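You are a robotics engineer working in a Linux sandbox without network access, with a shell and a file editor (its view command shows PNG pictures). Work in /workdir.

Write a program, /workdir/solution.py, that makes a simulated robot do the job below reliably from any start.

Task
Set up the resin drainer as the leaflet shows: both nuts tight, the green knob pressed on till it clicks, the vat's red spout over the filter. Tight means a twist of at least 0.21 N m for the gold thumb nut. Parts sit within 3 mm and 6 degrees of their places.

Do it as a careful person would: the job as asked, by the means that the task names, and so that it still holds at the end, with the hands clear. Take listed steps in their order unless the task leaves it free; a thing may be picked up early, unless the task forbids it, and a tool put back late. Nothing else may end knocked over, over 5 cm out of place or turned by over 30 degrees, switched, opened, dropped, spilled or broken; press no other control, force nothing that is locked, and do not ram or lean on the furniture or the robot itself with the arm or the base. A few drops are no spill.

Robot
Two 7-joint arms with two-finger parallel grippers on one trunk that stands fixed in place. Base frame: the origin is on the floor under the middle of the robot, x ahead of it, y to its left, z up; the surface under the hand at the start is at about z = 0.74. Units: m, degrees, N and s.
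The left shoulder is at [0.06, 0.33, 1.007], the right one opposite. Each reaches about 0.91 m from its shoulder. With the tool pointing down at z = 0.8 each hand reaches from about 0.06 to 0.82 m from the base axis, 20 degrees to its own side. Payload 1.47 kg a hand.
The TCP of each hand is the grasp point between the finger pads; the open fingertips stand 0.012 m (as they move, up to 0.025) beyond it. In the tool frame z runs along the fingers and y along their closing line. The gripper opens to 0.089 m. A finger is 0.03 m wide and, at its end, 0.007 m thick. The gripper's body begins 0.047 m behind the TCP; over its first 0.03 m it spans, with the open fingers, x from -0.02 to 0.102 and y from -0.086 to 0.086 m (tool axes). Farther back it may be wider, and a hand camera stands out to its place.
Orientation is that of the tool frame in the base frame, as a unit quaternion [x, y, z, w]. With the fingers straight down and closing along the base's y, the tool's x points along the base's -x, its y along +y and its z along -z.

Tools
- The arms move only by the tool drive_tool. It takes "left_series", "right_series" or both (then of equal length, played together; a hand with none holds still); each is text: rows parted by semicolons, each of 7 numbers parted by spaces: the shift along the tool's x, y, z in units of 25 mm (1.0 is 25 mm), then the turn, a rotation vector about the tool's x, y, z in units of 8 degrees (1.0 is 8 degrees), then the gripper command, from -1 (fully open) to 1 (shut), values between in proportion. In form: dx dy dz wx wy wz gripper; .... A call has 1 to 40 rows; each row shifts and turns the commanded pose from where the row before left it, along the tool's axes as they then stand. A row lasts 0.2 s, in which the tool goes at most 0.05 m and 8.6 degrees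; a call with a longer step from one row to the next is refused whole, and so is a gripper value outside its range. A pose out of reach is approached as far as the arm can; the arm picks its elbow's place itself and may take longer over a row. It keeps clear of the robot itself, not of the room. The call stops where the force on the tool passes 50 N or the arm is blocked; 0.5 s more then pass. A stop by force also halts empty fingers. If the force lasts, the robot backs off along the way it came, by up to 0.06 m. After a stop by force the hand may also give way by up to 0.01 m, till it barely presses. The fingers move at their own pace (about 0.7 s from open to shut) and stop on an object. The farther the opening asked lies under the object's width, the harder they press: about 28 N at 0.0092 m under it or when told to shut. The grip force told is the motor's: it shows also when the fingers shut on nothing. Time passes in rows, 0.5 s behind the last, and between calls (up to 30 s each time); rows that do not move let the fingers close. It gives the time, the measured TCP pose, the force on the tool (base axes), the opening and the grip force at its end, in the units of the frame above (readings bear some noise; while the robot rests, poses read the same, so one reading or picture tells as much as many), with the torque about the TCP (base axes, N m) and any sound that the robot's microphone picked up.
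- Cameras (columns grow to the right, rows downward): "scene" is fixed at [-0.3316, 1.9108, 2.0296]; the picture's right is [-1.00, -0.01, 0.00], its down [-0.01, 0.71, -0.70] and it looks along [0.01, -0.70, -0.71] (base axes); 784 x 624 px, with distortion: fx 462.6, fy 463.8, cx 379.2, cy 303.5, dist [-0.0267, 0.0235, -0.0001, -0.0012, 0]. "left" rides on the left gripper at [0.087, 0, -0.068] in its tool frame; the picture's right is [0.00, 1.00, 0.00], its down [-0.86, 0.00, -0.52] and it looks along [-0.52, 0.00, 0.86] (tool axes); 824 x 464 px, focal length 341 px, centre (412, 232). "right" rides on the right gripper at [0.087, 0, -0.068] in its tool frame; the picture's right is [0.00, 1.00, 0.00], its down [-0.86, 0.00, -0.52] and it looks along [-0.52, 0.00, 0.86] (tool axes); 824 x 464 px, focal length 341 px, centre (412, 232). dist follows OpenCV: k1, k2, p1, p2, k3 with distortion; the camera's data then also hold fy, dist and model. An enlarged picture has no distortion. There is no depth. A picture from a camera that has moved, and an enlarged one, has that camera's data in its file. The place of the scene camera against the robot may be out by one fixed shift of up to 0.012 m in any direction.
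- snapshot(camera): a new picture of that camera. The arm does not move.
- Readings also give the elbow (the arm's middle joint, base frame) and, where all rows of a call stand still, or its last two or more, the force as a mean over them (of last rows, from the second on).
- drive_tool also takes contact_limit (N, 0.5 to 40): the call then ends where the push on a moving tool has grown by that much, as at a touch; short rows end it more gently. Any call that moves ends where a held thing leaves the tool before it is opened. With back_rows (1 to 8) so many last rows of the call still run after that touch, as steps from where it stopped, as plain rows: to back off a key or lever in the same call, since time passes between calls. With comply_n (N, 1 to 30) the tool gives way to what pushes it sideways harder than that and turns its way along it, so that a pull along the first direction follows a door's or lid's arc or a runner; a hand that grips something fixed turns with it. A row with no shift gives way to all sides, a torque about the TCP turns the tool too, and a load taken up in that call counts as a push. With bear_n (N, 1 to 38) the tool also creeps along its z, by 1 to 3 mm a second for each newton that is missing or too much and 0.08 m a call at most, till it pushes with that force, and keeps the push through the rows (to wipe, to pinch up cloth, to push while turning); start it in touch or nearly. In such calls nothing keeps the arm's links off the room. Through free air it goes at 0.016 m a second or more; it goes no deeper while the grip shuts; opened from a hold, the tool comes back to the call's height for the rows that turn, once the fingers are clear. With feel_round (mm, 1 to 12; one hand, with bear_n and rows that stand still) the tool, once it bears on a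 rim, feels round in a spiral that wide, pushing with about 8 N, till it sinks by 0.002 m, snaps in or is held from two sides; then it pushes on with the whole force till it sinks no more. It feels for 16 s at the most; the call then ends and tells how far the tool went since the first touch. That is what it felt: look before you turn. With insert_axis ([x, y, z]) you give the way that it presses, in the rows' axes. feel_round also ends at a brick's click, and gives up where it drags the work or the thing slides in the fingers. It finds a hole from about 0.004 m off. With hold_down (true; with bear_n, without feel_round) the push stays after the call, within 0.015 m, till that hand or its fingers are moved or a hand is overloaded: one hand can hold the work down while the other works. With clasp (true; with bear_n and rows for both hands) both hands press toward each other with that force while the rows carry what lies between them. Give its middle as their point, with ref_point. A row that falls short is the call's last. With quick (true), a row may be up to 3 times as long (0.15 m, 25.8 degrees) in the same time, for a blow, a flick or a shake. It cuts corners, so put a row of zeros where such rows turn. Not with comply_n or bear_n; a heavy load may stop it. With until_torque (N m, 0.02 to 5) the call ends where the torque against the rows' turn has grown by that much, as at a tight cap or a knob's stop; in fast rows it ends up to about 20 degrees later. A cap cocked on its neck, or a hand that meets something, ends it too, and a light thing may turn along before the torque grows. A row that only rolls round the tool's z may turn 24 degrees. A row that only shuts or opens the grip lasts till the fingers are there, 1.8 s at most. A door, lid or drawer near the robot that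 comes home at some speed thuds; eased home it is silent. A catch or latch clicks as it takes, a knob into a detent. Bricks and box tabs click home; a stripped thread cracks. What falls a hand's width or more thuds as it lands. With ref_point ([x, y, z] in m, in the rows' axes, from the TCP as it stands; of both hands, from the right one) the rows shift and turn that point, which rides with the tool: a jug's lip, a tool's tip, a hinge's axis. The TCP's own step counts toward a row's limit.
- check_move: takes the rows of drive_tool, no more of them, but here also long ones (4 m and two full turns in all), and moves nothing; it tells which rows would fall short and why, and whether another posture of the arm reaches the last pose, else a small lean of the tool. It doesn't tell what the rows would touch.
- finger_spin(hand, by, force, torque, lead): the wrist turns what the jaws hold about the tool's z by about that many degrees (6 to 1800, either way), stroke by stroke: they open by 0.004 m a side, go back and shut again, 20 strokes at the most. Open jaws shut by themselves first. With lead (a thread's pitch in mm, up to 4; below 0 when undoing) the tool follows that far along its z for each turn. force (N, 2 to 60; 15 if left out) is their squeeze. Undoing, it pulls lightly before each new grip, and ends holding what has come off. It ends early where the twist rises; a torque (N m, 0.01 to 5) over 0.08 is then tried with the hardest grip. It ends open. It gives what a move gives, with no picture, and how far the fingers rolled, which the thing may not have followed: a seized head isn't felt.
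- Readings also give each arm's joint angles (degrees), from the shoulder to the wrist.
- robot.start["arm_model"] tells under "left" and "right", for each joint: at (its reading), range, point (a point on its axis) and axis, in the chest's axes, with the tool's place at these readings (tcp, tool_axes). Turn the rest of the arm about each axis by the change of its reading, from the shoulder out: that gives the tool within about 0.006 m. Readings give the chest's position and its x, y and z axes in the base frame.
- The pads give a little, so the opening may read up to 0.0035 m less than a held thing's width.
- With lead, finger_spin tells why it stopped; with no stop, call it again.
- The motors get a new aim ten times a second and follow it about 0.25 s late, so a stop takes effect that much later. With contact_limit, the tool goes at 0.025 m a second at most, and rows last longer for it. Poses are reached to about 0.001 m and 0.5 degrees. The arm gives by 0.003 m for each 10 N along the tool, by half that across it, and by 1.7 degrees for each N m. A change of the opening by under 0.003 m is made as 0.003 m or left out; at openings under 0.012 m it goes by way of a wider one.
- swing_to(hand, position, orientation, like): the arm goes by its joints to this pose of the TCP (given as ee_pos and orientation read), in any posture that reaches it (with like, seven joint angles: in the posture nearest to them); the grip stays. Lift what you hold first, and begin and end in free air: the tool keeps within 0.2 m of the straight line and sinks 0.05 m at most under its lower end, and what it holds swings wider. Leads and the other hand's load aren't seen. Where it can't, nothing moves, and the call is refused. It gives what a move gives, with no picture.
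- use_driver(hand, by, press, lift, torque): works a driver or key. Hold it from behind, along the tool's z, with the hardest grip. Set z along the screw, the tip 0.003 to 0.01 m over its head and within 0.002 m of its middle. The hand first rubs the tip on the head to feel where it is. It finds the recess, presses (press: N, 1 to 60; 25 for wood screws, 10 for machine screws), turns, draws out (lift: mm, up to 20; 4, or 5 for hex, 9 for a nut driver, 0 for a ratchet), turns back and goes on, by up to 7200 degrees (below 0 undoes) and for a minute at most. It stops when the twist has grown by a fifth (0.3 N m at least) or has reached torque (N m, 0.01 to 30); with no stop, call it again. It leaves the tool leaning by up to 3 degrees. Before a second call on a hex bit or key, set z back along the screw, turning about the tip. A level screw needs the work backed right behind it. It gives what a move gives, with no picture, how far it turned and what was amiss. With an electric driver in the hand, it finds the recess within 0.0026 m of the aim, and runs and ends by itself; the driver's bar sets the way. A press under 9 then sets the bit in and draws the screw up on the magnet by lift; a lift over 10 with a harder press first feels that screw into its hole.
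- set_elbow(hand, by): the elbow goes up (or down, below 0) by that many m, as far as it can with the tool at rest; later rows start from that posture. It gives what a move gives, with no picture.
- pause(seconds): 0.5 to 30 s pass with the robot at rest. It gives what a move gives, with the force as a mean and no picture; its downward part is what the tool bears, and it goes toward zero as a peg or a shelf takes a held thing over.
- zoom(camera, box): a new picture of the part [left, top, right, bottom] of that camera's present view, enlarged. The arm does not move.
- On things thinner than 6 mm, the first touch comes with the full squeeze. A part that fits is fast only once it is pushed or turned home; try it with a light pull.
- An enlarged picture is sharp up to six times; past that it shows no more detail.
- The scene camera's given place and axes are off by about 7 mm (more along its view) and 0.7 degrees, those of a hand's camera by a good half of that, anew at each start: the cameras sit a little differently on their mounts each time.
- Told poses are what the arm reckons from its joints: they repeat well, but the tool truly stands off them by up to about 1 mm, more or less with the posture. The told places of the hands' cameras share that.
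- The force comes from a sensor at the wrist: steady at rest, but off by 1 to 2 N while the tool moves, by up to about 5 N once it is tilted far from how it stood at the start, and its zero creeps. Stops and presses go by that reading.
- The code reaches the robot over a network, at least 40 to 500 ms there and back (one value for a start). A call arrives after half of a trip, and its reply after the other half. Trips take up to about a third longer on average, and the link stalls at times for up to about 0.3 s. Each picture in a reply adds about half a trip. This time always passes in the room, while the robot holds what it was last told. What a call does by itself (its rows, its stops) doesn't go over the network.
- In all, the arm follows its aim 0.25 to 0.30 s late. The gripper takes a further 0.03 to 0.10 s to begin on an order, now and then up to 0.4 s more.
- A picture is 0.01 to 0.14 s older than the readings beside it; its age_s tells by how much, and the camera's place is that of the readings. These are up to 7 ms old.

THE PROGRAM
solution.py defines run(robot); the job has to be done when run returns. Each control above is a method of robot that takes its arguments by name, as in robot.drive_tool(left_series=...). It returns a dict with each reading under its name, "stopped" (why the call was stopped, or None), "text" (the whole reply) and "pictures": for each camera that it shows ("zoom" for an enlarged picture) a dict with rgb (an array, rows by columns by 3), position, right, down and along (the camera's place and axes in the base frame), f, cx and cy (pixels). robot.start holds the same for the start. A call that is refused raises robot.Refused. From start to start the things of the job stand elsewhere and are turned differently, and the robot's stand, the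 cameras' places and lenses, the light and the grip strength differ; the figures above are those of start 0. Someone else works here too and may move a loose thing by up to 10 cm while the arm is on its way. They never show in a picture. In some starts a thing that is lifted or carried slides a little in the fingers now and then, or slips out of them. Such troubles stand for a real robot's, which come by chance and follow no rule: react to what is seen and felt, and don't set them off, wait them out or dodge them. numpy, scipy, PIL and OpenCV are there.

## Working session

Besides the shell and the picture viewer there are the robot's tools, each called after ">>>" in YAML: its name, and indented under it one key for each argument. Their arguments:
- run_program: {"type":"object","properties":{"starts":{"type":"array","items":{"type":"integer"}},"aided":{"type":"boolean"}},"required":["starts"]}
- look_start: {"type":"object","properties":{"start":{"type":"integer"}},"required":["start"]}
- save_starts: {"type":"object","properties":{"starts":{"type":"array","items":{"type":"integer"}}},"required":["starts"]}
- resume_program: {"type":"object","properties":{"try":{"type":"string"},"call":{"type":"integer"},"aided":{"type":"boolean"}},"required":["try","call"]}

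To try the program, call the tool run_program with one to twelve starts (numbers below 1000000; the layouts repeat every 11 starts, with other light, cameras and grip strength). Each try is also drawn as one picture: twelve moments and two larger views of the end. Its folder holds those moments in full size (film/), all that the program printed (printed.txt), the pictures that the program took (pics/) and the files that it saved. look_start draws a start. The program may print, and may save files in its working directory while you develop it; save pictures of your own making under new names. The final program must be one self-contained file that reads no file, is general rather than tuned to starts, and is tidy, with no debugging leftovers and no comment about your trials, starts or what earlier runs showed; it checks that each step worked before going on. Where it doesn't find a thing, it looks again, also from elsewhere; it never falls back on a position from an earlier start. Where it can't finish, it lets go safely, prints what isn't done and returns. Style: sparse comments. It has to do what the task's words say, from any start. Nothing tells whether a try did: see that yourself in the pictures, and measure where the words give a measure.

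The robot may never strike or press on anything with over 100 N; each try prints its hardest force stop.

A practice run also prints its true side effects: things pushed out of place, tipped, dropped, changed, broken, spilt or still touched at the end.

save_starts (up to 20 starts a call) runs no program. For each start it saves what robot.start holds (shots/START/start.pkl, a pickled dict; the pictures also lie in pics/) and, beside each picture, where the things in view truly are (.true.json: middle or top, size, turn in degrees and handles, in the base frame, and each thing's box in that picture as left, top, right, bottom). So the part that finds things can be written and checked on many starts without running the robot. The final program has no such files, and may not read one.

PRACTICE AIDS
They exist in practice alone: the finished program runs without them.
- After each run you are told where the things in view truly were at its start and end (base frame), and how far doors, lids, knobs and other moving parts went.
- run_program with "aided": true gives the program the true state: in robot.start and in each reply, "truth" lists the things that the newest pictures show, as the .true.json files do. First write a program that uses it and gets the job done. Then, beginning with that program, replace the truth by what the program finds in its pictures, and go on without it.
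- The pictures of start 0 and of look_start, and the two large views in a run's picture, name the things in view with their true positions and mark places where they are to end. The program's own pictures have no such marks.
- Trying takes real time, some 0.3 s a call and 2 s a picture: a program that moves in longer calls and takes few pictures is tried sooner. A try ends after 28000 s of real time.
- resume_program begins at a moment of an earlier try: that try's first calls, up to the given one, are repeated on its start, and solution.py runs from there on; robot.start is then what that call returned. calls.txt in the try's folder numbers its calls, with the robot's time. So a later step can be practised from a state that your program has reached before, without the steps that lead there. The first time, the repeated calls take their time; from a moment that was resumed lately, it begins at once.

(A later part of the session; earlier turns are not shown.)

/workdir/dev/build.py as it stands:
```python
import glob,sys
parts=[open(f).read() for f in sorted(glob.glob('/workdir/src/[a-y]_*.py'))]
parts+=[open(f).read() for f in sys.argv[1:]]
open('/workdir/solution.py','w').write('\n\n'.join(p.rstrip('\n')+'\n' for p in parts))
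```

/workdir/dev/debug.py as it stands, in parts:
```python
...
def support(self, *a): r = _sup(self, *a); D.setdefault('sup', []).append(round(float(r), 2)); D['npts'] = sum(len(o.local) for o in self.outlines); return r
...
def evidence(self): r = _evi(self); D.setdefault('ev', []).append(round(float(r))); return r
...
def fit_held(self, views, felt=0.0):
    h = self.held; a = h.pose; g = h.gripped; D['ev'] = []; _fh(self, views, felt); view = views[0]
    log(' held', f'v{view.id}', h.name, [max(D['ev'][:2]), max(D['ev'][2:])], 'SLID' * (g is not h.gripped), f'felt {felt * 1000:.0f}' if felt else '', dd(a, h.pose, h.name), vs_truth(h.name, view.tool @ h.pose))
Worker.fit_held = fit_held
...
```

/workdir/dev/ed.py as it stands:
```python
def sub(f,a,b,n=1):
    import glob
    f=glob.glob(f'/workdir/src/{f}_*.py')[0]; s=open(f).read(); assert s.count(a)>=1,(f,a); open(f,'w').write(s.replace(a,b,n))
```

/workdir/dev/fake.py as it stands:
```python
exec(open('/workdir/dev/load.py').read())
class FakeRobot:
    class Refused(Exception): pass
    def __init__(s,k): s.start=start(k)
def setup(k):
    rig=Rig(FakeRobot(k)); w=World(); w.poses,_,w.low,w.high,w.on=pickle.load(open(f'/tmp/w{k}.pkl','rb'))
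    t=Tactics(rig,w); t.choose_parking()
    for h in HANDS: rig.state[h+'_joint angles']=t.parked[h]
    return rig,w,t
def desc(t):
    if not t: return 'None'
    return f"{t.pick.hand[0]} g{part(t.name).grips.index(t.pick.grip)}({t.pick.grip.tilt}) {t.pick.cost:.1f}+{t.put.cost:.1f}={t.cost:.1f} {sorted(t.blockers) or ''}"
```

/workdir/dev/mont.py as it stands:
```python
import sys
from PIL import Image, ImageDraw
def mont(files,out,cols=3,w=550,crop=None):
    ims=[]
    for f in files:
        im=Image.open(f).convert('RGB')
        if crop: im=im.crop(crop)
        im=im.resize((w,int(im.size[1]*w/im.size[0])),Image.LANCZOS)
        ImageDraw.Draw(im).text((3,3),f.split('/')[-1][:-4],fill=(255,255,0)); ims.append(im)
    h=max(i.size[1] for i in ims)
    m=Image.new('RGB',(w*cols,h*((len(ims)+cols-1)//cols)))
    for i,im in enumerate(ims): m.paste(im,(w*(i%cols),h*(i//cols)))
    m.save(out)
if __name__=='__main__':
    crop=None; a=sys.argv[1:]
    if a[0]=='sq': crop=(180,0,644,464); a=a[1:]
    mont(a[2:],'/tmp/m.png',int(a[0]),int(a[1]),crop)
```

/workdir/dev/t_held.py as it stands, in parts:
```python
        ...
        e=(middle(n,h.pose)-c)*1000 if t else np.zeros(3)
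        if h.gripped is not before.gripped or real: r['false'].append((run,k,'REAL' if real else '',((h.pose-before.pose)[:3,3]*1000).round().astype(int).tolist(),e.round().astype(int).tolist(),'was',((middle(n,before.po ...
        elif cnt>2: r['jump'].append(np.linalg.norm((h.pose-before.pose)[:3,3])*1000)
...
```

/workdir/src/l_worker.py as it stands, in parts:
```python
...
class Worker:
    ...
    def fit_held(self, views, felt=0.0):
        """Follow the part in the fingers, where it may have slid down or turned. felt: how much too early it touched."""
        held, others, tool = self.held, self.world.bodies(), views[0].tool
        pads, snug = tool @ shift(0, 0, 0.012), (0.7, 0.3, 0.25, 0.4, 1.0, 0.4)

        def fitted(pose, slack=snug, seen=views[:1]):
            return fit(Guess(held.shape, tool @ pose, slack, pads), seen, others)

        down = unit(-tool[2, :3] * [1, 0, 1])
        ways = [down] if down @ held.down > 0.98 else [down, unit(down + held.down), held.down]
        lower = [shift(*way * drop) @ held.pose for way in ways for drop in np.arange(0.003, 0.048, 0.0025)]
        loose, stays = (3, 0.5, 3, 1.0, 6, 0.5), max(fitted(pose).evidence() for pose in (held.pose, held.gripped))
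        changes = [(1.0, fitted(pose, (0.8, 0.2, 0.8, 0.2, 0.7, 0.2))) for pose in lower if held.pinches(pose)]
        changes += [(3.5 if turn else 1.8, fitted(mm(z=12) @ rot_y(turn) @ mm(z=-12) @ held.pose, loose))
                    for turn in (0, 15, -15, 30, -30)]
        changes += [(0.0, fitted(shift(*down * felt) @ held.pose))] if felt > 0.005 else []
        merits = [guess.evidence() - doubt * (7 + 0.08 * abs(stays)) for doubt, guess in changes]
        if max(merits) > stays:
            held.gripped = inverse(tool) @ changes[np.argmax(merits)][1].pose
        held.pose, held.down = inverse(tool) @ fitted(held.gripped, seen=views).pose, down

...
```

```bash
cd /workdir && export OMP_NUM_THREADS=1 && (timeout 550 python3 dev/t_sim.py 3 drop:cap:2 drop:nut1:1 > /tmp/s3.txt 2>&1 & timeout 550 python3 dev/t_sim.py 5 drop:spindle:1 drop:knob:1 move:funnel > /tmp/s5.txt 2>&1; wait; tail -n 12 /tmp/s3.txt /tmp/s5.txt | cut -c1-200; grep -h "< find" /tmp/sim3/log.txt /tmp/sim5/log.txt | awk '$1>60' | cut -c1-180)
```

```text
==> /tmp/s3.txt <==
953 the vat is nowhere to be seen; trying again
1031 the vat is nowhere to be seen; trying again
1112 the vat is nowhere to be seen; trying again
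1193 the vat is nowhere to be seen; trying again
1274 the vat is nowhere to be seen; trying again
1355 the vat is nowhere to be seen; trying again
1430 the vat can't be taken where it seems to be; trying again
1508 the vat is nowhere to be seen; trying again
1589 the vat is nowhere to be seen; trying again
1673 the vat is nowhere to be seen; trying again
1697 the vat can't be taken where it seems to be; trying again
1700 Not done: vat

==> /tmp/s5.txt <==
177 the spindle has slipped out of the fingers; trying again
250 the funnel is not where it was; trying again
374 the knob has slipped out of the fingers; trying again
655 the knob does not go into its place; trying again
859 the knob does not go into its place; trying again
871 the knob met something as it was set down; trying again
1615 The drainer is set up.
  68.0   < find cap 1.13 [0.49 0.46 0.75] on None [0, 1.13, 0.45, 0.86, 1.13]  
 101.4     < find cap 0.00  
 185.8    < find bottle 0.00  
 188.6    < find bottle 0.00  
 190.8    < find bottle 0.00  
 658.8    < find base 0.00  
 669.8    < find base 0.00  
 789.6   < find base 0.00  
 887.4   < find vat 0.41 [0.46 0.01 0.96] on cradle [0.41, 0.08, 0.04, 0.49]  [3s]
 905.4   < find vat 0.00  [3s]
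 935.4   < find vat 0.47 [0.46 0.01 0.96] on cradle [0.47, 0, 0, 0.39]  [7s]
 953.4   < find vat 0.00  [3s]
 971.4   < find vat 0.45 [0.46 0.01 0.96] on cradle [0.45, 0.08, 0.04, 0.43]  [3s]
 989.4   < find vat 0.00  [3s]
1016.4   < find vat 0.47 [0.46 0.02 0.97] on None ASKEW [0.44, 0, 0, 0.55]  [8s]
1031.4   < find vat 0.00  [3s]
1046.4   < find vat 0.47 [0.46 0.01 0.96] on None ASKEW [0.45, 0.08, 0.04, 0.55]  [3s]
1064.4   < find vat 0.00  [3s]
1094.4   < find vat 0.44 [0.46 0.01 0.97] on cradle [0.44, 0, 0, 0.46]  [8s]
1112.4   < find vat 0.00  [3s]
1130.4   < find vat 0.46 [0.46 0.01 0.96] on cradle [0.46, 0.07, 0.04, 0.49]  [3s]
1148.4   < find vat 0.00  [3s]
1178.4   < find vat 0.54 [0.45 0.02 0.97] on None ASKEW [0.43, 0, 0, 0.62]  [7s]
1193.4   < find vat 0.00  [3s]
1208.4   < find vat 0.46 [0.46 0.01 0.96] on cradle [0.46, 0.08, 0.04, 0.44]  [3s]
1226.4   < find vat 0.00  [3s]
1259.4   < find vat 0.62 [0.46 0.01 0.96] on None ASKEW [0.46, 0, 0, 0.7]  [7s]
1274.4   < find vat 0.00  [3s]
1286.4   < find vat 0.51 [0.46 0.01 0.96] on None ASKEW [0.48, 0.15, 0.22, 0.59]  [3s]
1301.4   < find vat 0.00  [3s]
1340.4   < find vat 0.69 [0.46 0.01 0.96] on None ASKEW [0.46, 0, 0, 0.77]  [8s]
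1355.4   < find vat 0.00  [3s]
1367.4   < find vat 0.48 [0.46 0.01 0.97] on cradle [0.48, 0.15, 0.22, 0.32]  [3s]
1382.4   < find vat 0.00  [3s]
1415.4   < find vat 0.46 [0.46 0.01 0.96] on cradle [0.46, 0, 0, 0.49]  [7s]
1430.4   < find vat 0.59 [0.46 0.01 0.96] on None ASKEW [0.35, 0.05, 0.07, 0.67]  [3s]
1442.4   < find vat 0.79 [0.46 0.01 0.96] on None ASKEW [0.44, 0.15, 0.13, 0.87]  [3s]
1457.4   < find vat 0.00  [3s]
1493.4   < find vat 0.45 [0.46 0.01 0.96] on cradle [0.45, 0, 0, 0.27]  [7s]
1508.4   < find vat 0.00  [3s]
1520.4   < find vat 0.43 [0.46 0.01 0.97] on cradle [0.43, 0.15, 0.11, 0.31]  [3s]
1535.4   < find vat 0.00  [3s]
1574.4   < find vat 0.70 [0.46 0.01 0.96] on None ASKEW [0.44, 0, 0, 0.78]  [7s]
1589.4   < find vat 0.00  [3s]
1601.4   < find vat 0.43 [0.46 0.01 0.97] on cradle [0.43, 0.15, 0.13, 0.3]  [3s]
1616.4   < find vat 0.00  [3s]
1658.4   < find vat 0.68 [0.46 0.01 0.96] on None ASKEW [0.44, 0, 0, 0.76]  [7s]
1673.4   < find vat 0.00  [3s]
1685.4   < find vat 0.67 [0.46 0.02 0.97] on None ASKEW [0.43, 0.15, 0.13, 0.75]  [3s]
1697.4   < find vat 0.57 [0.46 0.01 0.96] on None ASKEW [0.44, 0.06, 0.09, 0.65]  [3s]
 108.2    < find base 0.00  
 121.4    < find base 0.00  
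 143.2    < find base 0.00  
 154.4    < find base 0.00  
 196.0   < find spindle 1.12 [ 0.52 -0.01  0.76] on None [0.07, 0.17, 1.15, 1.16]  [2s]
 211.0   < find spindle 1.12 [ 0.52 -0.01  0.76] on None [0.08, 0.3, 1.15, 1.16]  [3s]
 248.6    < find funnel 1.04 [0.87 0.15 0.77] on None [1.04]  
 384.6   < find knob 0.99 [0.52 0.02 0.75] on None [0.16, 0.91, 1.02, 0.48, 1.05]  [2s]
 400.8   < find knob 1.06 [0.52 0.02 0.75] on None [0, 0.53, 1.09, 0.44, 1.09]  [2s]
 906.2   < find knob 0.95 [0.43 0.18 0.75] on None ASKEW [0, 0.84, 0.81, 0.44, 1.03]  
 918.2   < find knob 0.96 [0.43 0.18 0.75] on None ASKEW [0, 0.64, 0.78, 0.44, 1.04]  [2s]
1009.0    < find base 0.00  
1022.0    < find base 0.00  
1122.4    < find base 0.00  
1573.0     < find vat 0.00  
1583.2    < find vat 0.00  
1586.0    < find vat 0.00  
1588.2    < find vat 0.00  
```

```bash
cd /workdir && python3 dev/lg.py /tmp/sim3/log.txt 780 890 -a | grep -v "#" | tail -22 | cut -c1-150; echo; python3 dev/lg.py /tmp/sim5/log.txt 400 470 -a | grep -v "#" | head -36 | cut -c1-150
```

```text
 837.0 refit v179 vat True [0.66] 438 tint 1.00 0.00 43 d[ 0.3 -0. 0. ] 0.1deg
 840.6 held v180 vat [125 126] d[ 0.1 0.2 -0.4] 0.4deg
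 840.6 > insert ==
 846.6 held v181 vat [-15 31] SLID d[ 2.2 -0.5 -0.6] 21.3deg
 846.6 refit v181 base True [0.65] 100 tint 0.89 0.00 5 d[-0.1 -0.9 0. ] 0.3deg
 846.6 refit v181 cradle True [0.55] 204 tint 1.00 0.00 16 d[ 0.4 -0.3 -0. ] 0.3deg
 846.6 PRINT the vat has turned in the fingers; trying again
 846.6 > insert ==
 852.6 held v182 vat [37 37] d[ 0. 0. -0.] 0.0deg
 852.6 refit v182 base True [0.84] 67 tint 0.89 0.00 6 d[-0.1 0.1 0. ] 0.1deg
 852.6 refit v182 cradle True [0.8] 55 tint 1.00 0.00 5 d[-0.7 -0.1 0.1] 0.2deg
 855.0 held v183 vat [34 5] d[-0. -0. 0.] 0.0deg
 855.0 refit v183 cradle True [0.78] 81 tint 1.00 0.00 5 d[-1. -0.2 -0. ] 0.0deg
 862.4 < lower height 0.1 off [-0. -0.]
 862.4 held v184 vat [29 26] d[-0. 0. 0.] 0.0deg
 863.6 > release ==
 867.0 refit v185 base True [0.76] 66 tint 0.98 0.01 4 d[ 0.2 -0.8 0. ] 0.2deg
 867.0 refit v185 cradle True [0.77] 71 tint 1.00 0.00 9 d[ 1.3 1.1 -0. ] 0.2deg
 867.0 refit v185 vat False [0.27] 388 tint 0.87 0.04 55 d[0. 0. 0.] 0.0deg
 867.0 PRINT the vat is not seen to sit right; trying again
 867.0 > search ==== vat
 887.4 < find vat 0.41 [0.46 0.01 0.96] on cradle [0.41 0.08 0.04 0.49] [3s]

 400.8 < find knob 1.06 [0.52 0.02 0.75] on None [0 0.53 1.09 0.44 1.09] [2s]
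 400.8 > install ==== knob
 400.8 > set_aside ==== knob
 400.8 > fetch knob l g20(-45) 4.2+0.6=8.2 to [0.43 0.13]
 405.0 refit v101 knob True [0.79] 151 tint 1.00 0.00 46 d[-0.2 0.1 0. ] 0.0deg
 405.0 refit v101 cradle True [0.8] 442 tint 1.00 0.00 41 d[ 0. -0.2 0. ] 0.0deg
 405.0 refit v101 base True [0.85] 443 tint 1.00 0.00 34 d[0.4 0.7 0. ] 0.0deg
 407.8 refit v102 knob True [0.88] 165 tint 1.00 0.00 44 d[-0. 0. 0.] 0.0deg
 410.0 refit v103 knob True [0.84] 202 tint 1.00 0.00 44 d[-0. 0. 0.] 0.0deg
 413.6 held v104 knob [68 83] d[ 0. 0. -0.1] 0.2deg
 413.6 > set_down ==
 422.6 held v105 knob [58 75] d[ 0.1 -0. 0. ] 1.0deg
 422.6 refit v105 base True [0.93] 69 tint 0.67 0.33 3 d[ 0.7 -2.2 -0. ] 0.0deg
 426.6 < lower height 0.4 off [-0. 0.]
 426.6 > release ==
 430.0 refit v106 knob True [0.7] 156 tint 1.00 0.00 44 d[-0.5 -0.8 0. ] 0.2deg
 430.0 > install ==== knob
 430.0 > fetch knob l g14(-45) 3.1+0.5=3.6 to [ 0.61 -0.05]
 437.2 refit v107 knob True [0.91] 145 tint 1.00 0.00 46 d[0.8 1.4 0. ] 0.3deg
 437.2 refit v107 base True [0.89] 266 tint 1.00 0.00 8 d[0.2 2.1 0. ] 0.0deg
 440.0 refit v108 knob True [0.92] 193 tint 1.00 0.00 42 d[-0.3 -0.7 0. ] 0.3deg
 442.2 refit v109 knob True [0.81] 240 tint 1.00 0.00 36 d[-1.2 -2.1 0. ] 1.0deg
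 447.0 held v110 knob [33 81] SLID d[ 4.1 0.1 -3.9] 11.0deg
 447.0 > insert ==
 453.0 held v111 knob [70 70] d[-0. -0. 0.] 0.2deg
 453.0 refit v111 base True [0.7] 461 tint 0.99 0.01 44 d[-0.9 -0.1 0. ] 0.0deg
 455.4 held v113 knob [70 70] felt 8 d[-0. 0. 0.] 0.0deg
 455.4 refit v113 spindle None [] 461 tint 0.00 0.00 0 d[0. 0. 0.] 0.0deg
 458.0 < lower height 18.7 off [ 0. -0.]
 460.8 < lower height 18.7 off [ 0. -0.]
 463.6 < lower height 18.7 off [0. 0.]
 466.4 < lower height 18.7 off [ 0. -0.]
 469.2 < lower height 18.7 off [ 0. -0.]
```

```bash
cd /workdir && wc -l dev/t_sim.py && sed -n 1,200p dev/t_sim.py | grep -n "def drive_tool" -A48 | cut -c1-220
```

```text
81 dev/t_sim.py
56:    def drive_tool(s,**k):
57-        h='left' if 'left_series' in k else 'right'; rows=np.array([r.split() for r in k[h+'_series'].split(';')],float); assert len(rows)<=40
58-        q=np.array(s.st[h+'_joint angles']); T=s.T(h); stop=heard=None; mz=0; n=s.held and s.held[0]==h and s.held[1]
59-        for r in rows:
60-            v=np.r_[r[:3]*.025,np.radians(r[3:6]*8)]; roll=abs(r[3:5]).max()<1e-4 and abs(r[5])>0
61-            assert np.linalg.norm(v[:3])<=.05 and np.linalg.norm(r[3:6])*8<=(24 if roll else 8.6)
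62-            N=T@twist(v)
63-            if n and 'contact_limit' in k and N[2,3]<T[2,3]:
64-                P=N@s.held[2]; fl=s.floor(n,P)
65-                if P[2,3]<fl: N=shift(0,0,min(fl-P[2,3],T[2,3]-N[2,3]))@N; stop='touch'
66-            if not n and k.get('contact_limit',0)>15: heard='snap'*(k['contact_limit']>20); N=T; stop='touch'
67-            if roll: q[6]+=r[5]*8*s.chain[h].sign[6]
68-            q=s.chain[h].follow(q[None],N[None])[0][0]
69-            if n and kind(n)=='nut' and 'until_torque' in k: s.turn[n]=s.turn.get(n,0)+np.linalg.norm(r[3:6])*8; stop='torque' if s.turn[n]>2200 else None
70-            T=N; s.st['clock']+=.2; s.set(h,q)
71-            if stop: break
72-        if n and s.turn.get(n,0)>2200 and not stop and abs(rows[0,3:6]).max()>0: mz=s.st[h+'_moment'][2]+.1
73-        if n and kind(n)=='nut' and abs(rows[0,:6]).max()==0 and rows[0,6]>0.5: mz=s.st[h+'_moment'][2]
74-        s.st[h+'_moment']=[0,0,mz]; s.ask=w=(1-rows[-1,6])/2*WIDEST; s.st['clock']+=1
75-        if n and w>s.held[3]: s.held=n=None
76-        elif not s.held and w<s.st[h+'_opening']-.003:
77-            for m,P in s.P.items():
78-                p=apply(inverse(T)@P,part(m).mesh.scatter(4000)[0]); p=p[(abs(p[:,0])<.015)&(p[:,2]<fingertip(.02)-.002)&(p[:,2]>-.02)&(abs(p[:,1])<s.st[h+'_opening']/2)]
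79-                if len(p)>3 and np.ptp(p[:,1])>w: s.held=[h,m,shift(0,-(p[:,1].max()+p[:,1].min())/2,0)@inverse(T)@P,np.ptp(p[:,1])]; n=m; s.set(h,q)
80-        s.st[h+'_opening']=s.held[3] if n else w; return dict(s.st,stopped=stop,heard=heard)
81-r=Sim(K); exec(open('/workdir/dev/debug.py').read()); run(r)
```

```bash
cd /workdir && cat > /tmp/e4.py <<'E'
exec(open('/workdir/dev/ed.py').read())
sub('l','''        merits = [guess.evidence() - doubt * (7 + 0.08 * abs(stays)) for doubt, guess in changes]
        if max(merits) > stays:
''','''        changes = [(doubt, guess) for doubt, guess in changes if guess.support() > 0.4 + 0.1 * doubt]
        merits = [guess.evidence() - doubt * (7 + 0.08 * abs(stays)) for doubt, guess in changes]
        if max(merits, default=stays) > stays:
''')
E
python3 /tmp/e4.py; sed -i 's/max(EV\[2:\])/max(EV[2:] or [0])/' dev/t_held.py; sed -i "s/max(D\['ev'\]\[2:\])/max(D['ev'][2:] or [0])/" dev/debug.py; export OMP_NUM_THREADS=1; (python3 dev/t_held.py 025_{22..27} -q > /tmp/h1.txt 2>&1 & python3 dev/t_held.py 025_{28..32} 024_{11..21} -q > /tmp/h2.txt 2>&1; wait; cat /tmp/h1.txt /tmp/h2.txt | grep -v "jump" | cut -c1-200); python3 dev/build.py dev/debug.py dev/drops.py
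```

```text
     ('025_22', 14, '', [0, 0, 2], [0, 0, 1], 'was', [2, 0, 0], (59, 161))
     ('025_23', 55, '', [1, 0, 3], [0, 0, 0], 'was', [-1, 0, -3], (-31, 104))
     ('025_22', 20, '', [0, 0, 4], [-2, 0, 1], 'was', [-2, 0, -3], (44, 62))
     ('025_26', 14, '', [1, 1, -4], [0, 0, 0], 'was', [-1, -1, 4], (18, 42))
     ('025_22', 43, '', [3, 0, 6], [0, 0, 7], 'was', [-2, 0, 1], (11, 41))
     ('025_25', 30, '', [-2, 1, 2], [-1, 0, -1], 'was', [0, -1, -4], (32, 87))
     ('025_26', 71, '', [1, 0, -4], [-1, 0, 0], 'was', [-2, 0, 5], (1, 45))
     ('025_23', 121, '', [0, 1, 0], [-1, 0, 0], 'was', [-2, -1, 0], (161, 240))
     ('025_23', 122, '', [-1, 0, -1], [-2, 1, 0], 'was', [-1, 1, 1], (159, 232))
     ('025_23', 123, '', [0, 0, 1], [-2, 1, 0], 'was', [-2, 1, -1], (155, 229))
     ('025_23', 183, '', [-2, 1, 8], [-2, 1, 1], 'was', [0, 0, -7], (25, 166))
     ('024_12', 30, 'REAL', [5, -1, 26], [2, 0, -3], 'was', [-2, 1, -29], (11, 35))
     ('024_12', 53, 'REAL', [6, 3, 0], [-2, -2, -3], 'was', [-6, -4, -3], (-5, 0))
     ('024_21', 22, '', [-1, 1, 3], [-1, 0, -1], 'was', [0, 0, -3], (36, 56))
     ('024_21', 46, 'REAL', [-10, 1, 16], [-1, 0, 1], 'was', [9, 0, -16], (-41, 81))
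     ('024_18', 46, '', [-4, -3, 2], [-1, 2, 1], 'was', [2, 3, -2], (78, 175))
     ('024_20', 46, '', [-3, 2, -3], [-2, 1, 1], 'was', [-1, -1, 5], (-4, 117))
     ('024_19', 59, '', [1, 0, 2], [0, -1, 1], 'was', [0, -1, 0], (114, 147))
     ('025_29', 77, '', [0, -1, -2], [2, -2, 0], 'was', [1, -1, 0], (22, 47))
     ('025_30', 54, '', [0, -1, 2], [0, 0, 0], 'was', [0, 1, -2], (91, 106))
     ('025_32', 93, '', [-2, 0, 2], [-2, 0, 2], 'was', [0, 0, -1], (73, 91))
     ('024_13', 71, '', [1, 2, 2], [-1, 0, 0], 'was', [-2, -1, -2], (71, 99))
     ('024_15', 90, 'REAL', [-1, 1, 19], [-1, 0, 0], 'was', [1, -1, -19], (43, 76))
     ('024_19', 91, '', [0, 0, 3], [-2, 1, 4], 'was', [-1, 0, 1], (42, 78))
     ('024_21', 102, '', [-4, -1, 4], [1, 0, -1], 'was', [3, 1, -5], (47, 99))
     ('024_21', 113, '', [-2, 0, 3], [-2, 0, 2], 'was', [0, -1, -1], (46, 58))
     ('025_30', 139, '', [3, 0, -2], [-1, -1, 1], 'was', [-3, -1, 2], (27, 59))
     ('024_21', 178, '', [0, 1, 5], [-1, 1, 1], 'was', [-2, -1, -4], (22, 167))
```

>>> run_program:
  starts: [27,33,34,35,36,37]
  aided: true

```text
start 27: the program ran to its end; ended at 702 s after 480 calls; force stops 0; side effects: none; picture: runs/026_start27/film.png
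truly, at the start (base frame, m): drainer base middle [0.653, 0.051, 0.761], turned -90.0 degrees; square post middle [0.684, 0.45, 0.837], turned -92.0 degrees; square post middle [0.682, 0.385, 0.837], turned -92.0 degrees; small brown bottle middle [0.492, 0.075, 0.79], turned -82.0 degrees; blue funnel middle [0.811, 0.188, 0.767], turned -51.0 degrees; pink filter middle [0.426, 0.189, 0.759], turned 1.0 degrees; yellow cradle middle [0.43, -0.144, 0.769], turned 177.0 degrees; small black vat middle [0.74, -0.198, 0.754], turned 0.0 degrees; orange scraper middle [0.602, 0.265, 0.808], turned -92.0 degrees; red bottle top middle [0.928, 0.384, 0.749], turned 24.0 degrees; wooden spindle middle [0.473, 0.378, 0.812], turned 60.0 degrees; short paper roll middle [0.616, 0.553, 0.795], turned 132.0 degrees; gold thumb nut middle [0.679, -0.374, 0.747], turned 7.0 degrees; gold thumb nut middle [0.632, -0.142, 0.747], turned 45.0 degrees; green knob middle [0.785, 0.332, 0.749], turned -14.0 degrees; wooden parts block middle [0.636, 0.362, 0.757], turned -92.0 degrees
truly, at the end (base frame, m): drainer base middle [0.653, 0.051, 0.761], turned -90.0 degrees; square post middle [0.693, 0.143, 0.845], turned -90.0 degrees; square post middle [0.412, -0.361, 0.831], turned -178.0 degrees; small brown bottle middle [0.613, 0.052, 0.804], turned -86.0 degrees; blue funnel middle [0.613, 0.051, 0.863], turned -66.0 degrees; pink filter middle [0.614, 0.052, 0.883], turned 1.0 degrees; yellow cradle middle [0.43, -0.144, 0.769], turned 177.0 degrees; small black vat middle [0.74, -0.198, 0.754], turned 0.0 degrees; orange scraper middle [0.613, 0.169, 0.816], turned -90.0 degrees; red bottle top middle [0.597, 0.117, 0.763], turned 99.0 degrees; short paper roll middle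 [0.613, -0.049, 0.825], turned 70.0 degrees; gold thumb nut middle [0.679, -0.374, 0.747], turned 7.0 degrees; gold thumb nut middle [0.632, -0.142, 0.747], turned 45.0 degrees; green knob middle [0.613, -0.049, 0.896], turned -74.0 degrees
66 the post has slipped out of the fingers; trying again
104 there is no free route for the right arm
180 the scraper has slipped out of the fingers; trying again
245 the bottle has slipped out of the fingers; trying again
293 the bottle has slipped out of the fingers; trying again
470 the roll is not seen to sit right; trying again
697 the post can't be taken where it seems to be; trying again
702 Not done: post2, cradle, nut1, nut2, vat
CRASH 504, in tint
    def tint(*a): D['tint'] = r = _tint(*a); return r
                                  ~~~~~^^^^
  File "solution.py", line 1304, in tint
    own, bench = np.concatenate(own), np.concatenate(bench)
                 ~~~~~~~~~~~~~~^^^^^
ValueError: need at least one array to concatenate

start 33: the program ran to its end; ended at 1460 s after 767 calls; force stops 0; side effects: none; picture: runs/026_start33/film.png
truly, at the start (base frame, m): drainer base middle [0.581, -0.031, 0.761], turned -170.0 degrees; square post middle [0.686, 0.344, 0.837], turned -85.0 degrees; square post middle [0.692, 0.279, 0.837], turned -85.0 degrees; small brown bottle middle [0.667, 0.438, 0.79], turned 94.0 degrees; blue funnel middle [0.833, 0.351, 0.767], turned -92.0 degrees; pink filter middle [0.45, 0.399, 0.759], turned -104.0 degrees; yellow cradle middle [0.48, -0.299, 0.769], turned 39.0 degrees; small black vat middle [0.694, -0.259, 0.754], turned 3.0 degrees; orange scraper middle [0.628, 0.15, 0.808], turned -85.0 degrees; red bottle top middle [0.914, 0.29, 0.749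], turned 10.0 degrees; wooden spindle middle [0.493, 0.109, 0.812], turned 172.0 degrees; short paper roll middle [0.468, 0.274, 0.795], turned -84.0 degrees; gold thumb nut middle [0.704, -0.437, 0.747], turned 164.0 degrees; gold thumb nut middle [0.614, -0.451, 0.747], turned -177.0 degrees; green knob middle [0.803, -0.052, 0.749], turned 52.0 degrees
truly, at the end (base frame, m): drainer base middle [0.581, -0.031, 0.761], turned -170.0 degrees; square post middle [0.498, -0.087, 0.845], turned -171.0 degrees; square post middle [0.678, -0.054, 0.845], turned -171.0 degrees; small brown bottle middle [0.574, 0.009, 0.804], turned 28.0 degrees; blue funnel middle [0.575, 0.008, 0.863], turned 160.0 degrees; pink filter middle [0.575, 0.008, 0.883], turned -169.0 degrees; yellow cradle middle [0.586, -0.057, 0.945], turned -169.0 degrees; small black vat middle [0.587, -0.063, 0.965], turned -169.0 degrees; orange scraper middle [0.692, 0.029, 0.816], turned 10.0 degrees; red bottle top middle [0.636, 0.036, 0.763], turned 20.0 degrees; wooden spindle middle [0.475, -0.01, 0.825], turned -123.0 degrees; short paper roll middle [0.475, -0.009, 0.825], turned -123.0 degrees; gold thumb nut middle [0.678, -0.054, 0.931], turned 170.0 degrees; gold thumb nut middle [0.498, -0.087, 0.931], turned -168.0 degrees; green knob middle [0.475, -0.01, 0.896], turned 132.0 degrees
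188 the scraper has slipped out of the fingers; trying again
325 the spindle has slipped out of the fingers; trying again
537 the roll is not seen to sit right; trying again
694 the knob has slipped out of the fingers; trying again
1460 The drainer is set up.

start 34: the program ran to its end; ended at 942 s after 502 calls; force stops 0; side effects: none; picture: runs/026_start34/film.png
truly, at the start (base frame, m): drainer base middle [0.654, -0.112, 0.761], turned -89.0 degrees; square post middle [0.599, 0.32, 0.837], turned -77.0 degrees; square post middle [0.614, 0.256, 0.837], turned -77.0 degrees; small brown bottle middle [0.743, 0.164, 0.79], turned -116.0 degrees; blue funnel middle [0.598, 0.402, 0.759], turned 162.0 degrees; pink filter middle [0.909, 0.3, 0.759], turned 156.0 degrees; yellow cradle middle [0.529, -0.397, 0.769], turned -64.0 degrees; small black vat middle [0.895, -0.112, 0.754], turned -74.0 degrees; orange scraper middle [0.568, 0.12, 0.808], turned -77.0 degrees; red bottle top middle [0.629, 0.443, 0.749], turned 176.0 degrees; wooden spindle middle [0.798, 0.29, 0.812], turned 175.0 degrees; short paper roll middle [0.469, 0.011, 0.795], turned 30.0 degrees; gold thumb nut middle [0.668, -0.625, 0.747], turned -87.0 degrees; gold thumb nut middle [0.699, -0.414, 0.747], turned -169.0 degrees; green knob middle [0.811, 0.026, 0.749], turned -7.0 degrees; wooden parts block middle [0.576, 0.222, 0.757], turned -77.0 degrees
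truly, at the end (base frame, m): drainer base middle [0.654, -0.112, 0.761], turned -89.0 degrees; square post middle [0.371, 0.439, 0.831], turned -75.0 degrees; square post middle [0.614, 0.257, 0.837], turned -77.0 degrees; small brown bottle middle [0.615, -0.113, 0.804], turned -145.0 degrees; blue funnel middle [0.615, -0.114, 0.863], turned -123.0 degrees; pink filter middle [0.909, 0.301, 0.759], turned 156.0 degrees; yellow cradle middle [0.529, -0.397, 0.769], turned -64.0 degrees; small black vat middle [0.33, 0.159, 0.754], turned -15.0 degrees; orange scraper middle [0.612, 0.005, 0.816], turned -88.0 degrees; red bottle top middle [0.597, -0.047, 0.763], turned 103.0 degrees; wooden spindle middle [0.617, -0.213, 0.826], turned 117.0 degrees; short paper roll middle [0.616, -0.213, 0.825], turned -29.0 degrees; gold thumb nut middle [0.668, -0.625, 0.747], turned -87.0 degrees; gold thumb nut middle [0.699, -0.414, 0.747], turned -169.0 degrees; green knob middle [0.811, 0.026, 0.749], turned -7.0 degrees
98 the cap has slipped out of the fingers; trying again
150 the scraper has slipped out of the fingers; trying again
684 the post has slipped out of the fingers; trying again
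758 the post is nowhere to be seen; trying again
816 the post is nowhere to be seen; trying again
911 there is no free route for the left arm; trying again
911 there is no free route for the left arm; trying again
911 there is no free route for the left arm; trying again
911 there is no free route for the left arm; trying again
911 there is no free route for the left arm; trying again
911 there is no free route for the left arm; trying again
911 there is no free route for the left arm; trying again
911 there is no free route for the left arm; trying again
911 there is no free route for the left arm; trying again
911 there is no free route for the left arm; trying again
911 there is no free route for the left arm
911 there is no free route for the left arm
911 there is no free route for the left arm
942 Not done: filter, knob, post1, post2, cradle, nut1, nut2, vat

start 35: the program ran to its end; ended at 775 s after 375 calls; force stops 0; side effects: none; picture: runs/026_start35/film.png
truly, at the start (base frame, m): drainer base middle [0.55, -0.006, 0.761], turned 175.0 degrees; square post middle [0.673, 0.405, 0.837], turned -90.0 degrees; square post middle [0.673, 0.34, 0.837], turned -90.0 degrees; small brown bottle middle [0.657, 0.493, 0.79], turned -93.0 degrees; blue funnel middle [0.514, 0.443, 0.767], turned 150.0 degrees; pink filter middle [0.384, 0.211, 0.759], turned -179.0 degrees; yellow cradle middle [0.497, -0.355, 0.769], turned -88.0 degrees; small black vat middle [0.664, -0.206, 0.754], turned -72.0 degrees; orange scraper middle [0.598, 0.217, 0.808], turned -90.0 degrees; red bottle top middle [0.794, 0.324, 0.749], turned 118.0 degrees; wooden spindle middle [0.496, 0.122, 0.812], turned 71.0 degrees; short paper roll middle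 [0.873, 0.048, 0.795], turned 110.0 degrees; gold thumb nut middle [0.598, -0.357, 0.747], turned -23.0 degrees; gold thumb nut middle [0.63, -0.419, 0.747], turned -173.0 degrees; green knob middle [0.888, 0.423, 0.749], turned -111.0 degrees
truly, at the end (base frame, m): drainer base middle [0.55, -0.006, 0.761], turned 175.0 degrees; square post middle [0.673, 0.405, 0.837], turned -90.0 degrees; square post middle [0.673, 0.34, 0.837], turned -90.0 degrees; small brown bottle middle [0.588, 0.275, 0.803], turned -145.0 degrees; blue funnel middle [0.514, 0.443, 0.767], turned 150.0 degrees; pink filter middle [0.384, 0.211, 0.759], turned -179.0 degrees; yellow cradle middle [0.497, -0.355, 0.769], turned -88.0 degrees; small black vat middle [0.664, -0.206, 0.754], turned -72.0 degrees; orange scraper middle [0.673, 0.023, 0.816], turned 175.0 degrees; red bottle top middle [0.621, 0.044, 0.763], turned 119.0 degrees; wooden spindle middle [0.496, 0.122, 0.812], turned 71.0 degrees; short paper roll middle [0.873, 0.048, 0.795], turned 110.0 degrees; green knob middle [0.888, 0.423, 0.749], turned -111.0 degrees
70 the cap has slipped out of the fingers; trying again
164 the bottle has slipped out of the fingers; trying again
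182 there is no free route for the right arm
199 the bottle is nowhere to be seen; trying again
246 the bottle is nowhere to be seen; trying again
317 the bottle is nowhere to be seen; trying again
367 the bottle is nowhere to be seen; trying again
415 the bottle is nowhere to be seen; trying again
462 the bottle is nowhere to be seen; trying again
506 there is no free route for the right arm
527 the bottle is nowhere to be seen; trying again
556 there is no free route for the right arm
575 the bottle is nowhere to be seen; trying again
599 there is no free route for the right arm
618 the bottle is nowhere to be seen; trying again
666 the bottle is nowhere to be seen; trying again
720 the bottle is nowhere to be seen; trying again
767 the bottle is nowhere to be seen; trying again
775 Not done: bottle, spindle, funnel, roll, filter, knob, post1, post2, cradle, nut1, nut2, vat

start 36: the program ran to its end; ended at 2018 s after 1386 calls; force stops 0; side effects: none; picture: runs/026_start36/film.png
truly, at the start (base frame, m): drainer base middle [0.469, -0.026, 0.761], turned 13.0 degrees; square post middle [0.675, 0.328, 0.837], turned -90.0 degrees; square post middle [0.675, 0.263, 0.837], turned -90.0 degrees; small brown bottle middle [0.88, 0.417, 0.79], turned 143.0 degrees; blue funnel middle [0.857, 0.214, 0.767], turned 21.0 degrees; pink filter middle [0.484, 0.177, 0.759], turned -99.0 degrees; yellow cradle middle [0.605, -0.307, 0.769], turned 68.0 degrees; small black vat middle [0.763, -0.01, 0.754], turned -108.0 degrees; orange scraper middle [0.6, 0.141, 0.808], turned -90.0 degrees; red bottle top middle [0.524, 0.427, 0.749], turned -32.0 degrees; wooden spindle middle [0.461, 0.318, 0.812], turned -172.0 degrees; short paper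 roll middle [0.758, 0.262, 0.795], turned 10.0 degrees; gold thumb nut middle [0.704, -0.509, 0.747], turned -103.0 degrees; green knob middle [0.747, 0.115, 0.749], turned -13.0 degrees
truly, at the end (base frame, m): drainer base middle [0.469, -0.026, 0.761], turned 13.0 degrees; square post middle [0.37, -0.007, 0.845], turned -169.0 degrees; square post middle [0.549, 0.033, 0.845], turned -169.0 degrees; small brown bottle middle [0.478, -0.066, 0.804], turned 49.0 degrees; blue funnel middle [0.478, -0.067, 0.864], turned 15.0 degrees; pink filter middle [0.481, -0.061, 0.896], turned -121.0 degrees; yellow cradle middle [0.463, 0.0, 0.945], turned 13.0 degrees; small black vat middle [0.461, 0.007, 0.968], turned 14.0 degrees; orange scraper middle [0.36, -0.091, 0.816], turned 13.0 degrees; red bottle top middle [0.416, -0.094, 0.763], turned -83.0 degrees; wooden spindle middle [0.575, -0.043, 0.825], turned -135.0 degrees; short paper roll middle [0.575, -0.044, 0.825], turned 7.0 degrees; gold thumb nut middle [0.37, -0.007, 0.931], turned -37.0 degrees; gold thumb nut middle [0.549, 0.034, 0.931], turned 110.0 degrees; green knob middle [0.575, -0.043, 0.896], turned -164.0 degrees
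90 the scraper has slipped out of the fingers; trying again
114 there is no free route for the right arm
128 the scraper is nowhere to be seen; trying again
177 the scraper is nowhere to be seen; trying again
229 the scraper is nowhere to be seen; trying again
274 the scraper is nowhere to be seen; trying again
318 the fingers did not close properly on the scraper; trying again
496 the spindle has slipped out of the fingers; trying again
659 the filter has slipped out of the fingers; trying again
752 the knob has slipped out of the fingers; trying again
1066 the knob does not go into its place; trying again
1385 the knob does not go into its place; trying again
1399 the knob is not where it was; trying again
1764 the nut is not where it was; trying again
1792 the nut has slipped out of the fingers; trying again
2018 The drainer is set up.

start 37: the program ran to its end; ended at 944 s after 584 calls; force stops 0; side effects: none; picture: runs/026_start37/film.png
truly, at the start (base frame, m): drainer base middle [0.55, 0.09, 0.761], turned -14.0 degrees; square post middle [0.673, 0.455, 0.837], turned -90.0 degrees; square post middle [0.673, 0.39, 0.837], turned -90.0 degrees; small brown bottle middle [0.916, 0.247, 0.79], turned 89.0 degrees; blue funnel middle [0.836, 0.396, 0.767], turned 145.0 degrees; pink filter middle [0.476, 0.292, 0.759], turned -96.0 degrees; yellow cradle middle [0.43, -0.165, 0.769], turned 71.0 degrees; small black vat middle [0.698, -0.252, 0.754], turned -13.0 degrees; orange scraper middle [0.598, 0.268, 0.808], turned -90.0 degrees; red bottle top middle [0.752, 0.488, 0.749], turned 110.0 degrees; wooden spindle middle [0.67, -0.064, 0.812], turned -127.0 degrees; short paper roll middle [0.487, 0.486, 0.795], turned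 174.0 degrees; gold thumb nut middle [0.681, -0.428, 0.747], turned -151.0 degrees; green knob middle [0.808, 0.24, 0.749], turned 12.0 degrees
truly, at the end (base frame, m): drainer base middle [0.55, 0.09, 0.761], turned -14.0 degrees; square post middle [0.649, 0.106, 0.846], turned -106.0 degrees; square post middle [0.471, 0.151, 0.846], turned -106.0 degrees; small brown bottle middle [0.54, 0.051, 0.804], turned 0.0 degrees; blue funnel middle [0.54, 0.05, 0.863], turned 136.0 degrees; pink filter middle [0.539, 0.05, 0.883], turned -97.0 degrees; yellow cradle middle [0.557, 0.115, 0.945], turned -14.0 degrees; small black vat middle [0.558, 0.121, 0.966], turned -14.0 degrees; orange scraper middle [0.425, 0.081, 0.816], turned 166.0 degrees; red bottle top middle [0.472, 0.052, 0.763], turned 46.0 degrees; wooden spindle middle [0.637, 0.027, 0.825], turned -90.0 degrees; short paper roll middle [0.637, 0.027, 0.825], turned 104.0 degrees; gold thumb nut middle [0.648, 0.106, 0.932], turned -165.0 degrees; gold thumb nut middle [0.471, 0.151, 0.931], turned -55.0 degrees; green knob middle [0.637, 0.027, 0.896], turned -33.0 degrees
68 the cap has slipped out of the fingers; trying again
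175 the bottle has slipped out of the fingers; trying again
231 the spindle has slipped out of the fingers; trying again
354 the filter has slipped out of the fingers; trying again
482 the post has slipped out of the fingers; trying again
944 The drainer is set up.
```

```bash
cd /workdir && for s in 27 33 37; do echo "=== $s"; python3 dev/lg.py 026_$s | grep -E "PRINT|< find|NOROUTE|FLIP|GONE|real" | grep -v "find base" | sed 's/; trying again//' | cut -c1-175; done
```

```text
=== 27
 58.5 PRINT DROP post2 [ 412. -359. 780.]
 66.5 PRINT the post has slipped out of the fingers
 78.7 < find post2 0.86 [ 0.41 -0.36 0.83] on None [0.41 0 0.86 0.38 0.33] T[-1. -1. 0.5] yaw 1.8 [3s]
 91.2 < find post2 0.00 [3s]
 103.5 NOROUTE right [[-0.0 -46.0 -9.0 121.0 -6.0 104.0 50.0] [-100.0 -70.0 48.0 106.0 42.0 132.0 136.0]] [37.8 40. ] [[0.27025929407382043 -0.3999791766028041 1.16030602
 103.5 PRINT there is no free route for the right arm
 117.8 < find post2 0.73 [0.95 0.68 0.83] on None [0.34 1.11 0.73 0.56 0.3] T[263.6 226.2 -5.5] yaw 7.9 [7s]
 128.6 < find post2 0.60 [1.02 0.68 0.83] on None ASKEW [0 0 0 0.38 0.68] T[337.7 228. -6.3] tilt 160.2/0 yaw 16.0 [2s]
 173.2 PRINT DROP scraper [601. 263. 814.]
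 180.3 PRINT the scraper has slipped out of the fingers
 187.9 < find scraper 0.96 [0.6 0.26 0.81] on block [0.4 0.96 0 0 0.5] T[-1. -3. -0.1] tilt 1.0/4 yaw 0.2
 195.8 < find scraper 1.08 [0.6 0.26 0.81] on block [0.3 1.08 0 0 0] T[-0.3 0. -0.2] tilt 3.9/4 yaw 0.3
 244.6 PRINT the bottle has slipped out of the fingers
 257.1 < find bottle 1.03 [0.52 0.05 0.79] on None [0.41 1.03 0.39 1.04] T[-0.6 0.3 0. ] [2s]
 274.0 < find bottle 1.01 [0.52 0.05 0.79] on None [0.23 1.01 0.37 1.06] T[-0.7 -0.4 0. ] [3s]
 293.3 PRINT the bottle has slipped out of the fingers
 308.1 < find bottle 0.99 [0.52 0.04 0.79] on None [0.36 0.99 0.36 1.02] T[-1.1 0. 0. ] [2s]
 326.0 < find bottle 1.04 [0.52 0.04 0.79] on None [0.25 1.04 0.39 1.04] T[-0.6 -0.1 0. ] [3s]
 430.9 PRINT DROP roll [590. 538. 903.]
 470.0 PRINT the roll is not seen to sit right
 487.9 < find roll 0.00
 514.8 < find roll 1.15 [0.59 0.54 0.8 ] on None [0.23 1.15 0.47 0.47] T[1.6 2.2 0. ] [4s]
 525.6 < find roll 1.16 [0.59 0.54 0.8 ] on None [0.15 1.16 0.37 1.17] T[-0.7 -0.1 0. ] [2s]
 696.8 PRINT the post can't be taken where it seems to be
 701.5 PRINT Not done: post2 cradle nut1 nut2 vat
 701.5 real 820 cpu 95 calls 480 pics 177
=== 33
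 179.3 PRINT DROP scraper [628. 149. 814.]
 188.4 PRINT the scraper has slipped out of the fingers
 201.2 < find scraper 1.06 [0.63 0.14 0.81] on block [0.05 1.06 0 0 0] T[ 0.9 1.4 -0.3] tilt 4.0/4 yaw -0.3
 214.8 < find scraper 1.07 [0.63 0.14 0.81] on block [0.07 1.07 0 0 0] T[ 0.8 1.1 -0.2] tilt 4.0/4 yaw 0.3
 316.0 PRINT DROP spindle [476. -9. 810.]
 324.9 PRINT the spindle has slipped out of the fingers
 337.1 < find spindle 1.01 [0.49 0.01 0.83] on None ASKEW [0.43 0.45 0 1.09] T[-0. 1.2 -0.2] tilt 17.6/18 [2s]
 355.6 < find spindle 1.00 [0.49 0.01 0.83] on None ASKEW [0.43 0.39 0 1.08] T[-0.7 1.4 0.9] tilt 17.7/18 [2s]
 501.3 PRINT DROP roll [474. 162. 911.]
 536.7 PRINT the roll is not seen to sit right
 553.9 < find roll 1.01 [0.47 0.16 0.8 ] on None [0.22 1.01 0.27 1.02] T[-0.1 1.3 0. ] [2s]
 567.8 < find roll 1.17 [0.47 0.16 0.8 ] on None [0.2 1.17 0.27 1.18] T[0.8 0.2 0. ] [3s]
 685.8 PRINT DROP knob [802. -51. 790.]
 693.6 PRINT the knob has slipped out of the fingers
 700.3 < find knob 1.11 [ 0.81 -0.06 0.75] on None [0 1.11 0.85 0.45 0.85] T[0.1 1.9 0.3]
 711.0 < find knob 1.00 [ 0.81 -0.06 0.75] on None [0 1.0 0.61 0.44 1.03] T[-0.4 1.7 0.3]
1459.8 PRINT The drainer is set up.
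1459.8 real 2110 cpu 97 calls 767 pics 234
=== 37
 61.5 PRINT DROP cap [717. 319. 853.]
 68.5 PRINT the cap has slipped out of the fingers
 74.9 < find cap 1.12 [0.74 0.33 0.75] on None [0 1.12 0.62 0.6 0.81] T[-0.2 0.3 0.1]
 86.0 < find cap 1.02 [0.74 0.33 0.75] on None [0 1.02 0.4 0.64 1.01] T[-0.3 0.5 0.1] [2s]
 167.5 PRINT DROP bottle [540. 52. 806.]
 175.2 PRINT the bottle has slipped out of the fingers
 188.0 < find bottle 1.01 [0.54 0.05 0.81] on base [1.01 0.5 0.5 0.58] T[-0.4 0.4 0.6] tilt 0.2/0
 204.3 < find bottle 1.00 [0.54 0.05 0.8 ] on base [1.0 0.51 0.42 0.7] T[0. 0.9 0.4] tilt 0.2/0
 221.6 PRINT DROP spindle [636. 28. 809.]
 230.8 PRINT the spindle has slipped out of the fingers
 247.0 < find spindle 1.10 [0.64 0.03 0.83] on base [1.1 0.65 0 1.11] T[-0.1 0.5 -0. ] tilt 0.1/0
 259.0 < find spindle 1.05 [0.64 0.03 0.83] on base [1.05 0.26 0 1.06] T[0.3 0.5 0.2] tilt 0.5/0
 348.2 PRINT DROP filter [540. 49. 933.]
 354.4 PRINT the filter has slipped out of the fingers
 363.5 < find filter 1.14 [0.54 0.05 0.88] on funnel [1.14 0.13 0.08 0.07 0 0.7] T[ 0. 0.8 -0.6] tilt 0.4/0 [3s]
 380.4 < find filter 1.14 [0.54 0.05 0.88] on funnel [1.14 0.05 0 0 0 0.68] T[0.1 1.4 0.2] tilt 0.3/0 [3s]
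 481.6 PRINT the post has slipped out of the fingers
 490.6 < find post2 1.01 [0.67 0.46 0.84] on block [0.4 1.01 0 0 0] T[0.2 0.5 0.5] tilt 0.3/0 yaw 1.6 [2s]
 501.4 < find post2 1.11 [0.67 0.46 0.84] on block [0.1 1.11 0.72 0.16 0] T[-0.3 0.4 0.5] tilt 0.4/0 yaw 0.2 [2s]
 943.7 PRINT The drainer is set up.
 943.7 real 1396 cpu 81 calls 584 pics 185
```

```bash
cd /workdir && ls runs/026_start27/*search.jpg | head -8 | tr '\n' ' '; python3 dev/mont.py 3 500 $(ls runs/026_start27/*search.jpg | head -6); grep -h -A60 "fetch roll" runs/025_start2[2-8]/log.txt | grep -oE " w 5[0-9.]+ [0-9.]+" | sort | uniq -c | tr -s ' \n' ' '
```

```text
runs/026_start27/v014_search.jpg runs/026_start27/v015_search.jpg runs/026_start27/v016_search.jpg runs/026_start27/v017_search.jpg runs/026_start27/v018_search.jpg runs/026_start27/v019_search.jpg runs/026_start27/v020_search.jpg runs/026_start27/v021_search.jpg  2 w 52.7 13.8 1 w 52.7 13.9 1 w 52.7 14.0 2 w 52.7 14.3 1 w 52.7 14.4 1 w 52.8 11.5 1 w 52.8 11.7 1 w 52.8 11.8 1 w 52.8 12.0 2 w 52.8 12.1 1 w 52.8 12.3 1 w 53.2 12.3 3 w 53.2 12.4 1 w 53.2 12.6 1 w 53.2 12.7 1 w 53.2 12.8 1 w 53.2 12.9 2 w 53.2 13.0 3 w 53.2 13.1 1 w 53.2 14.5 1 w 53.2 14.7 1 w 53.2 14.9 2 w 53.2 15.0 1 w 53.2 15.1 1 w 53.2 15.5 1 w 53.3 12.3 1 w 53.3 12.4 1 w 53.3 12.6 1 w 53.3 12.7 2 w 53.3 12.8 1 w 53.3 13.0 1 w 53.6 13.1 1 w 56.8 27.2 1 w 56.8 27.9 1 w 57.2 28.0 1 w 57.2 28.2 1 w 57.3 22.5 1 w 57.3 22.8 1 w 57.3 27.4 1 w 57.3 27.9 1 w 57.6 23.5 1 w 57.6 23.7 2 w 58.0 27.4 1 w 58.0 27.5 1 w 58.0 27.6 1 w 58.0 27.7 1 w 58.0 27.8 2 w 58.0 28.0 1 w 58.0 28.1 1 w 58.0 28.3 1 w 59.6 27.5 1 w 59.6 27.6 2 w 59.6 27.7 2 w 59.6 27.9 4 w 59.6 28.0 1 w 59.6 28.1 
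```

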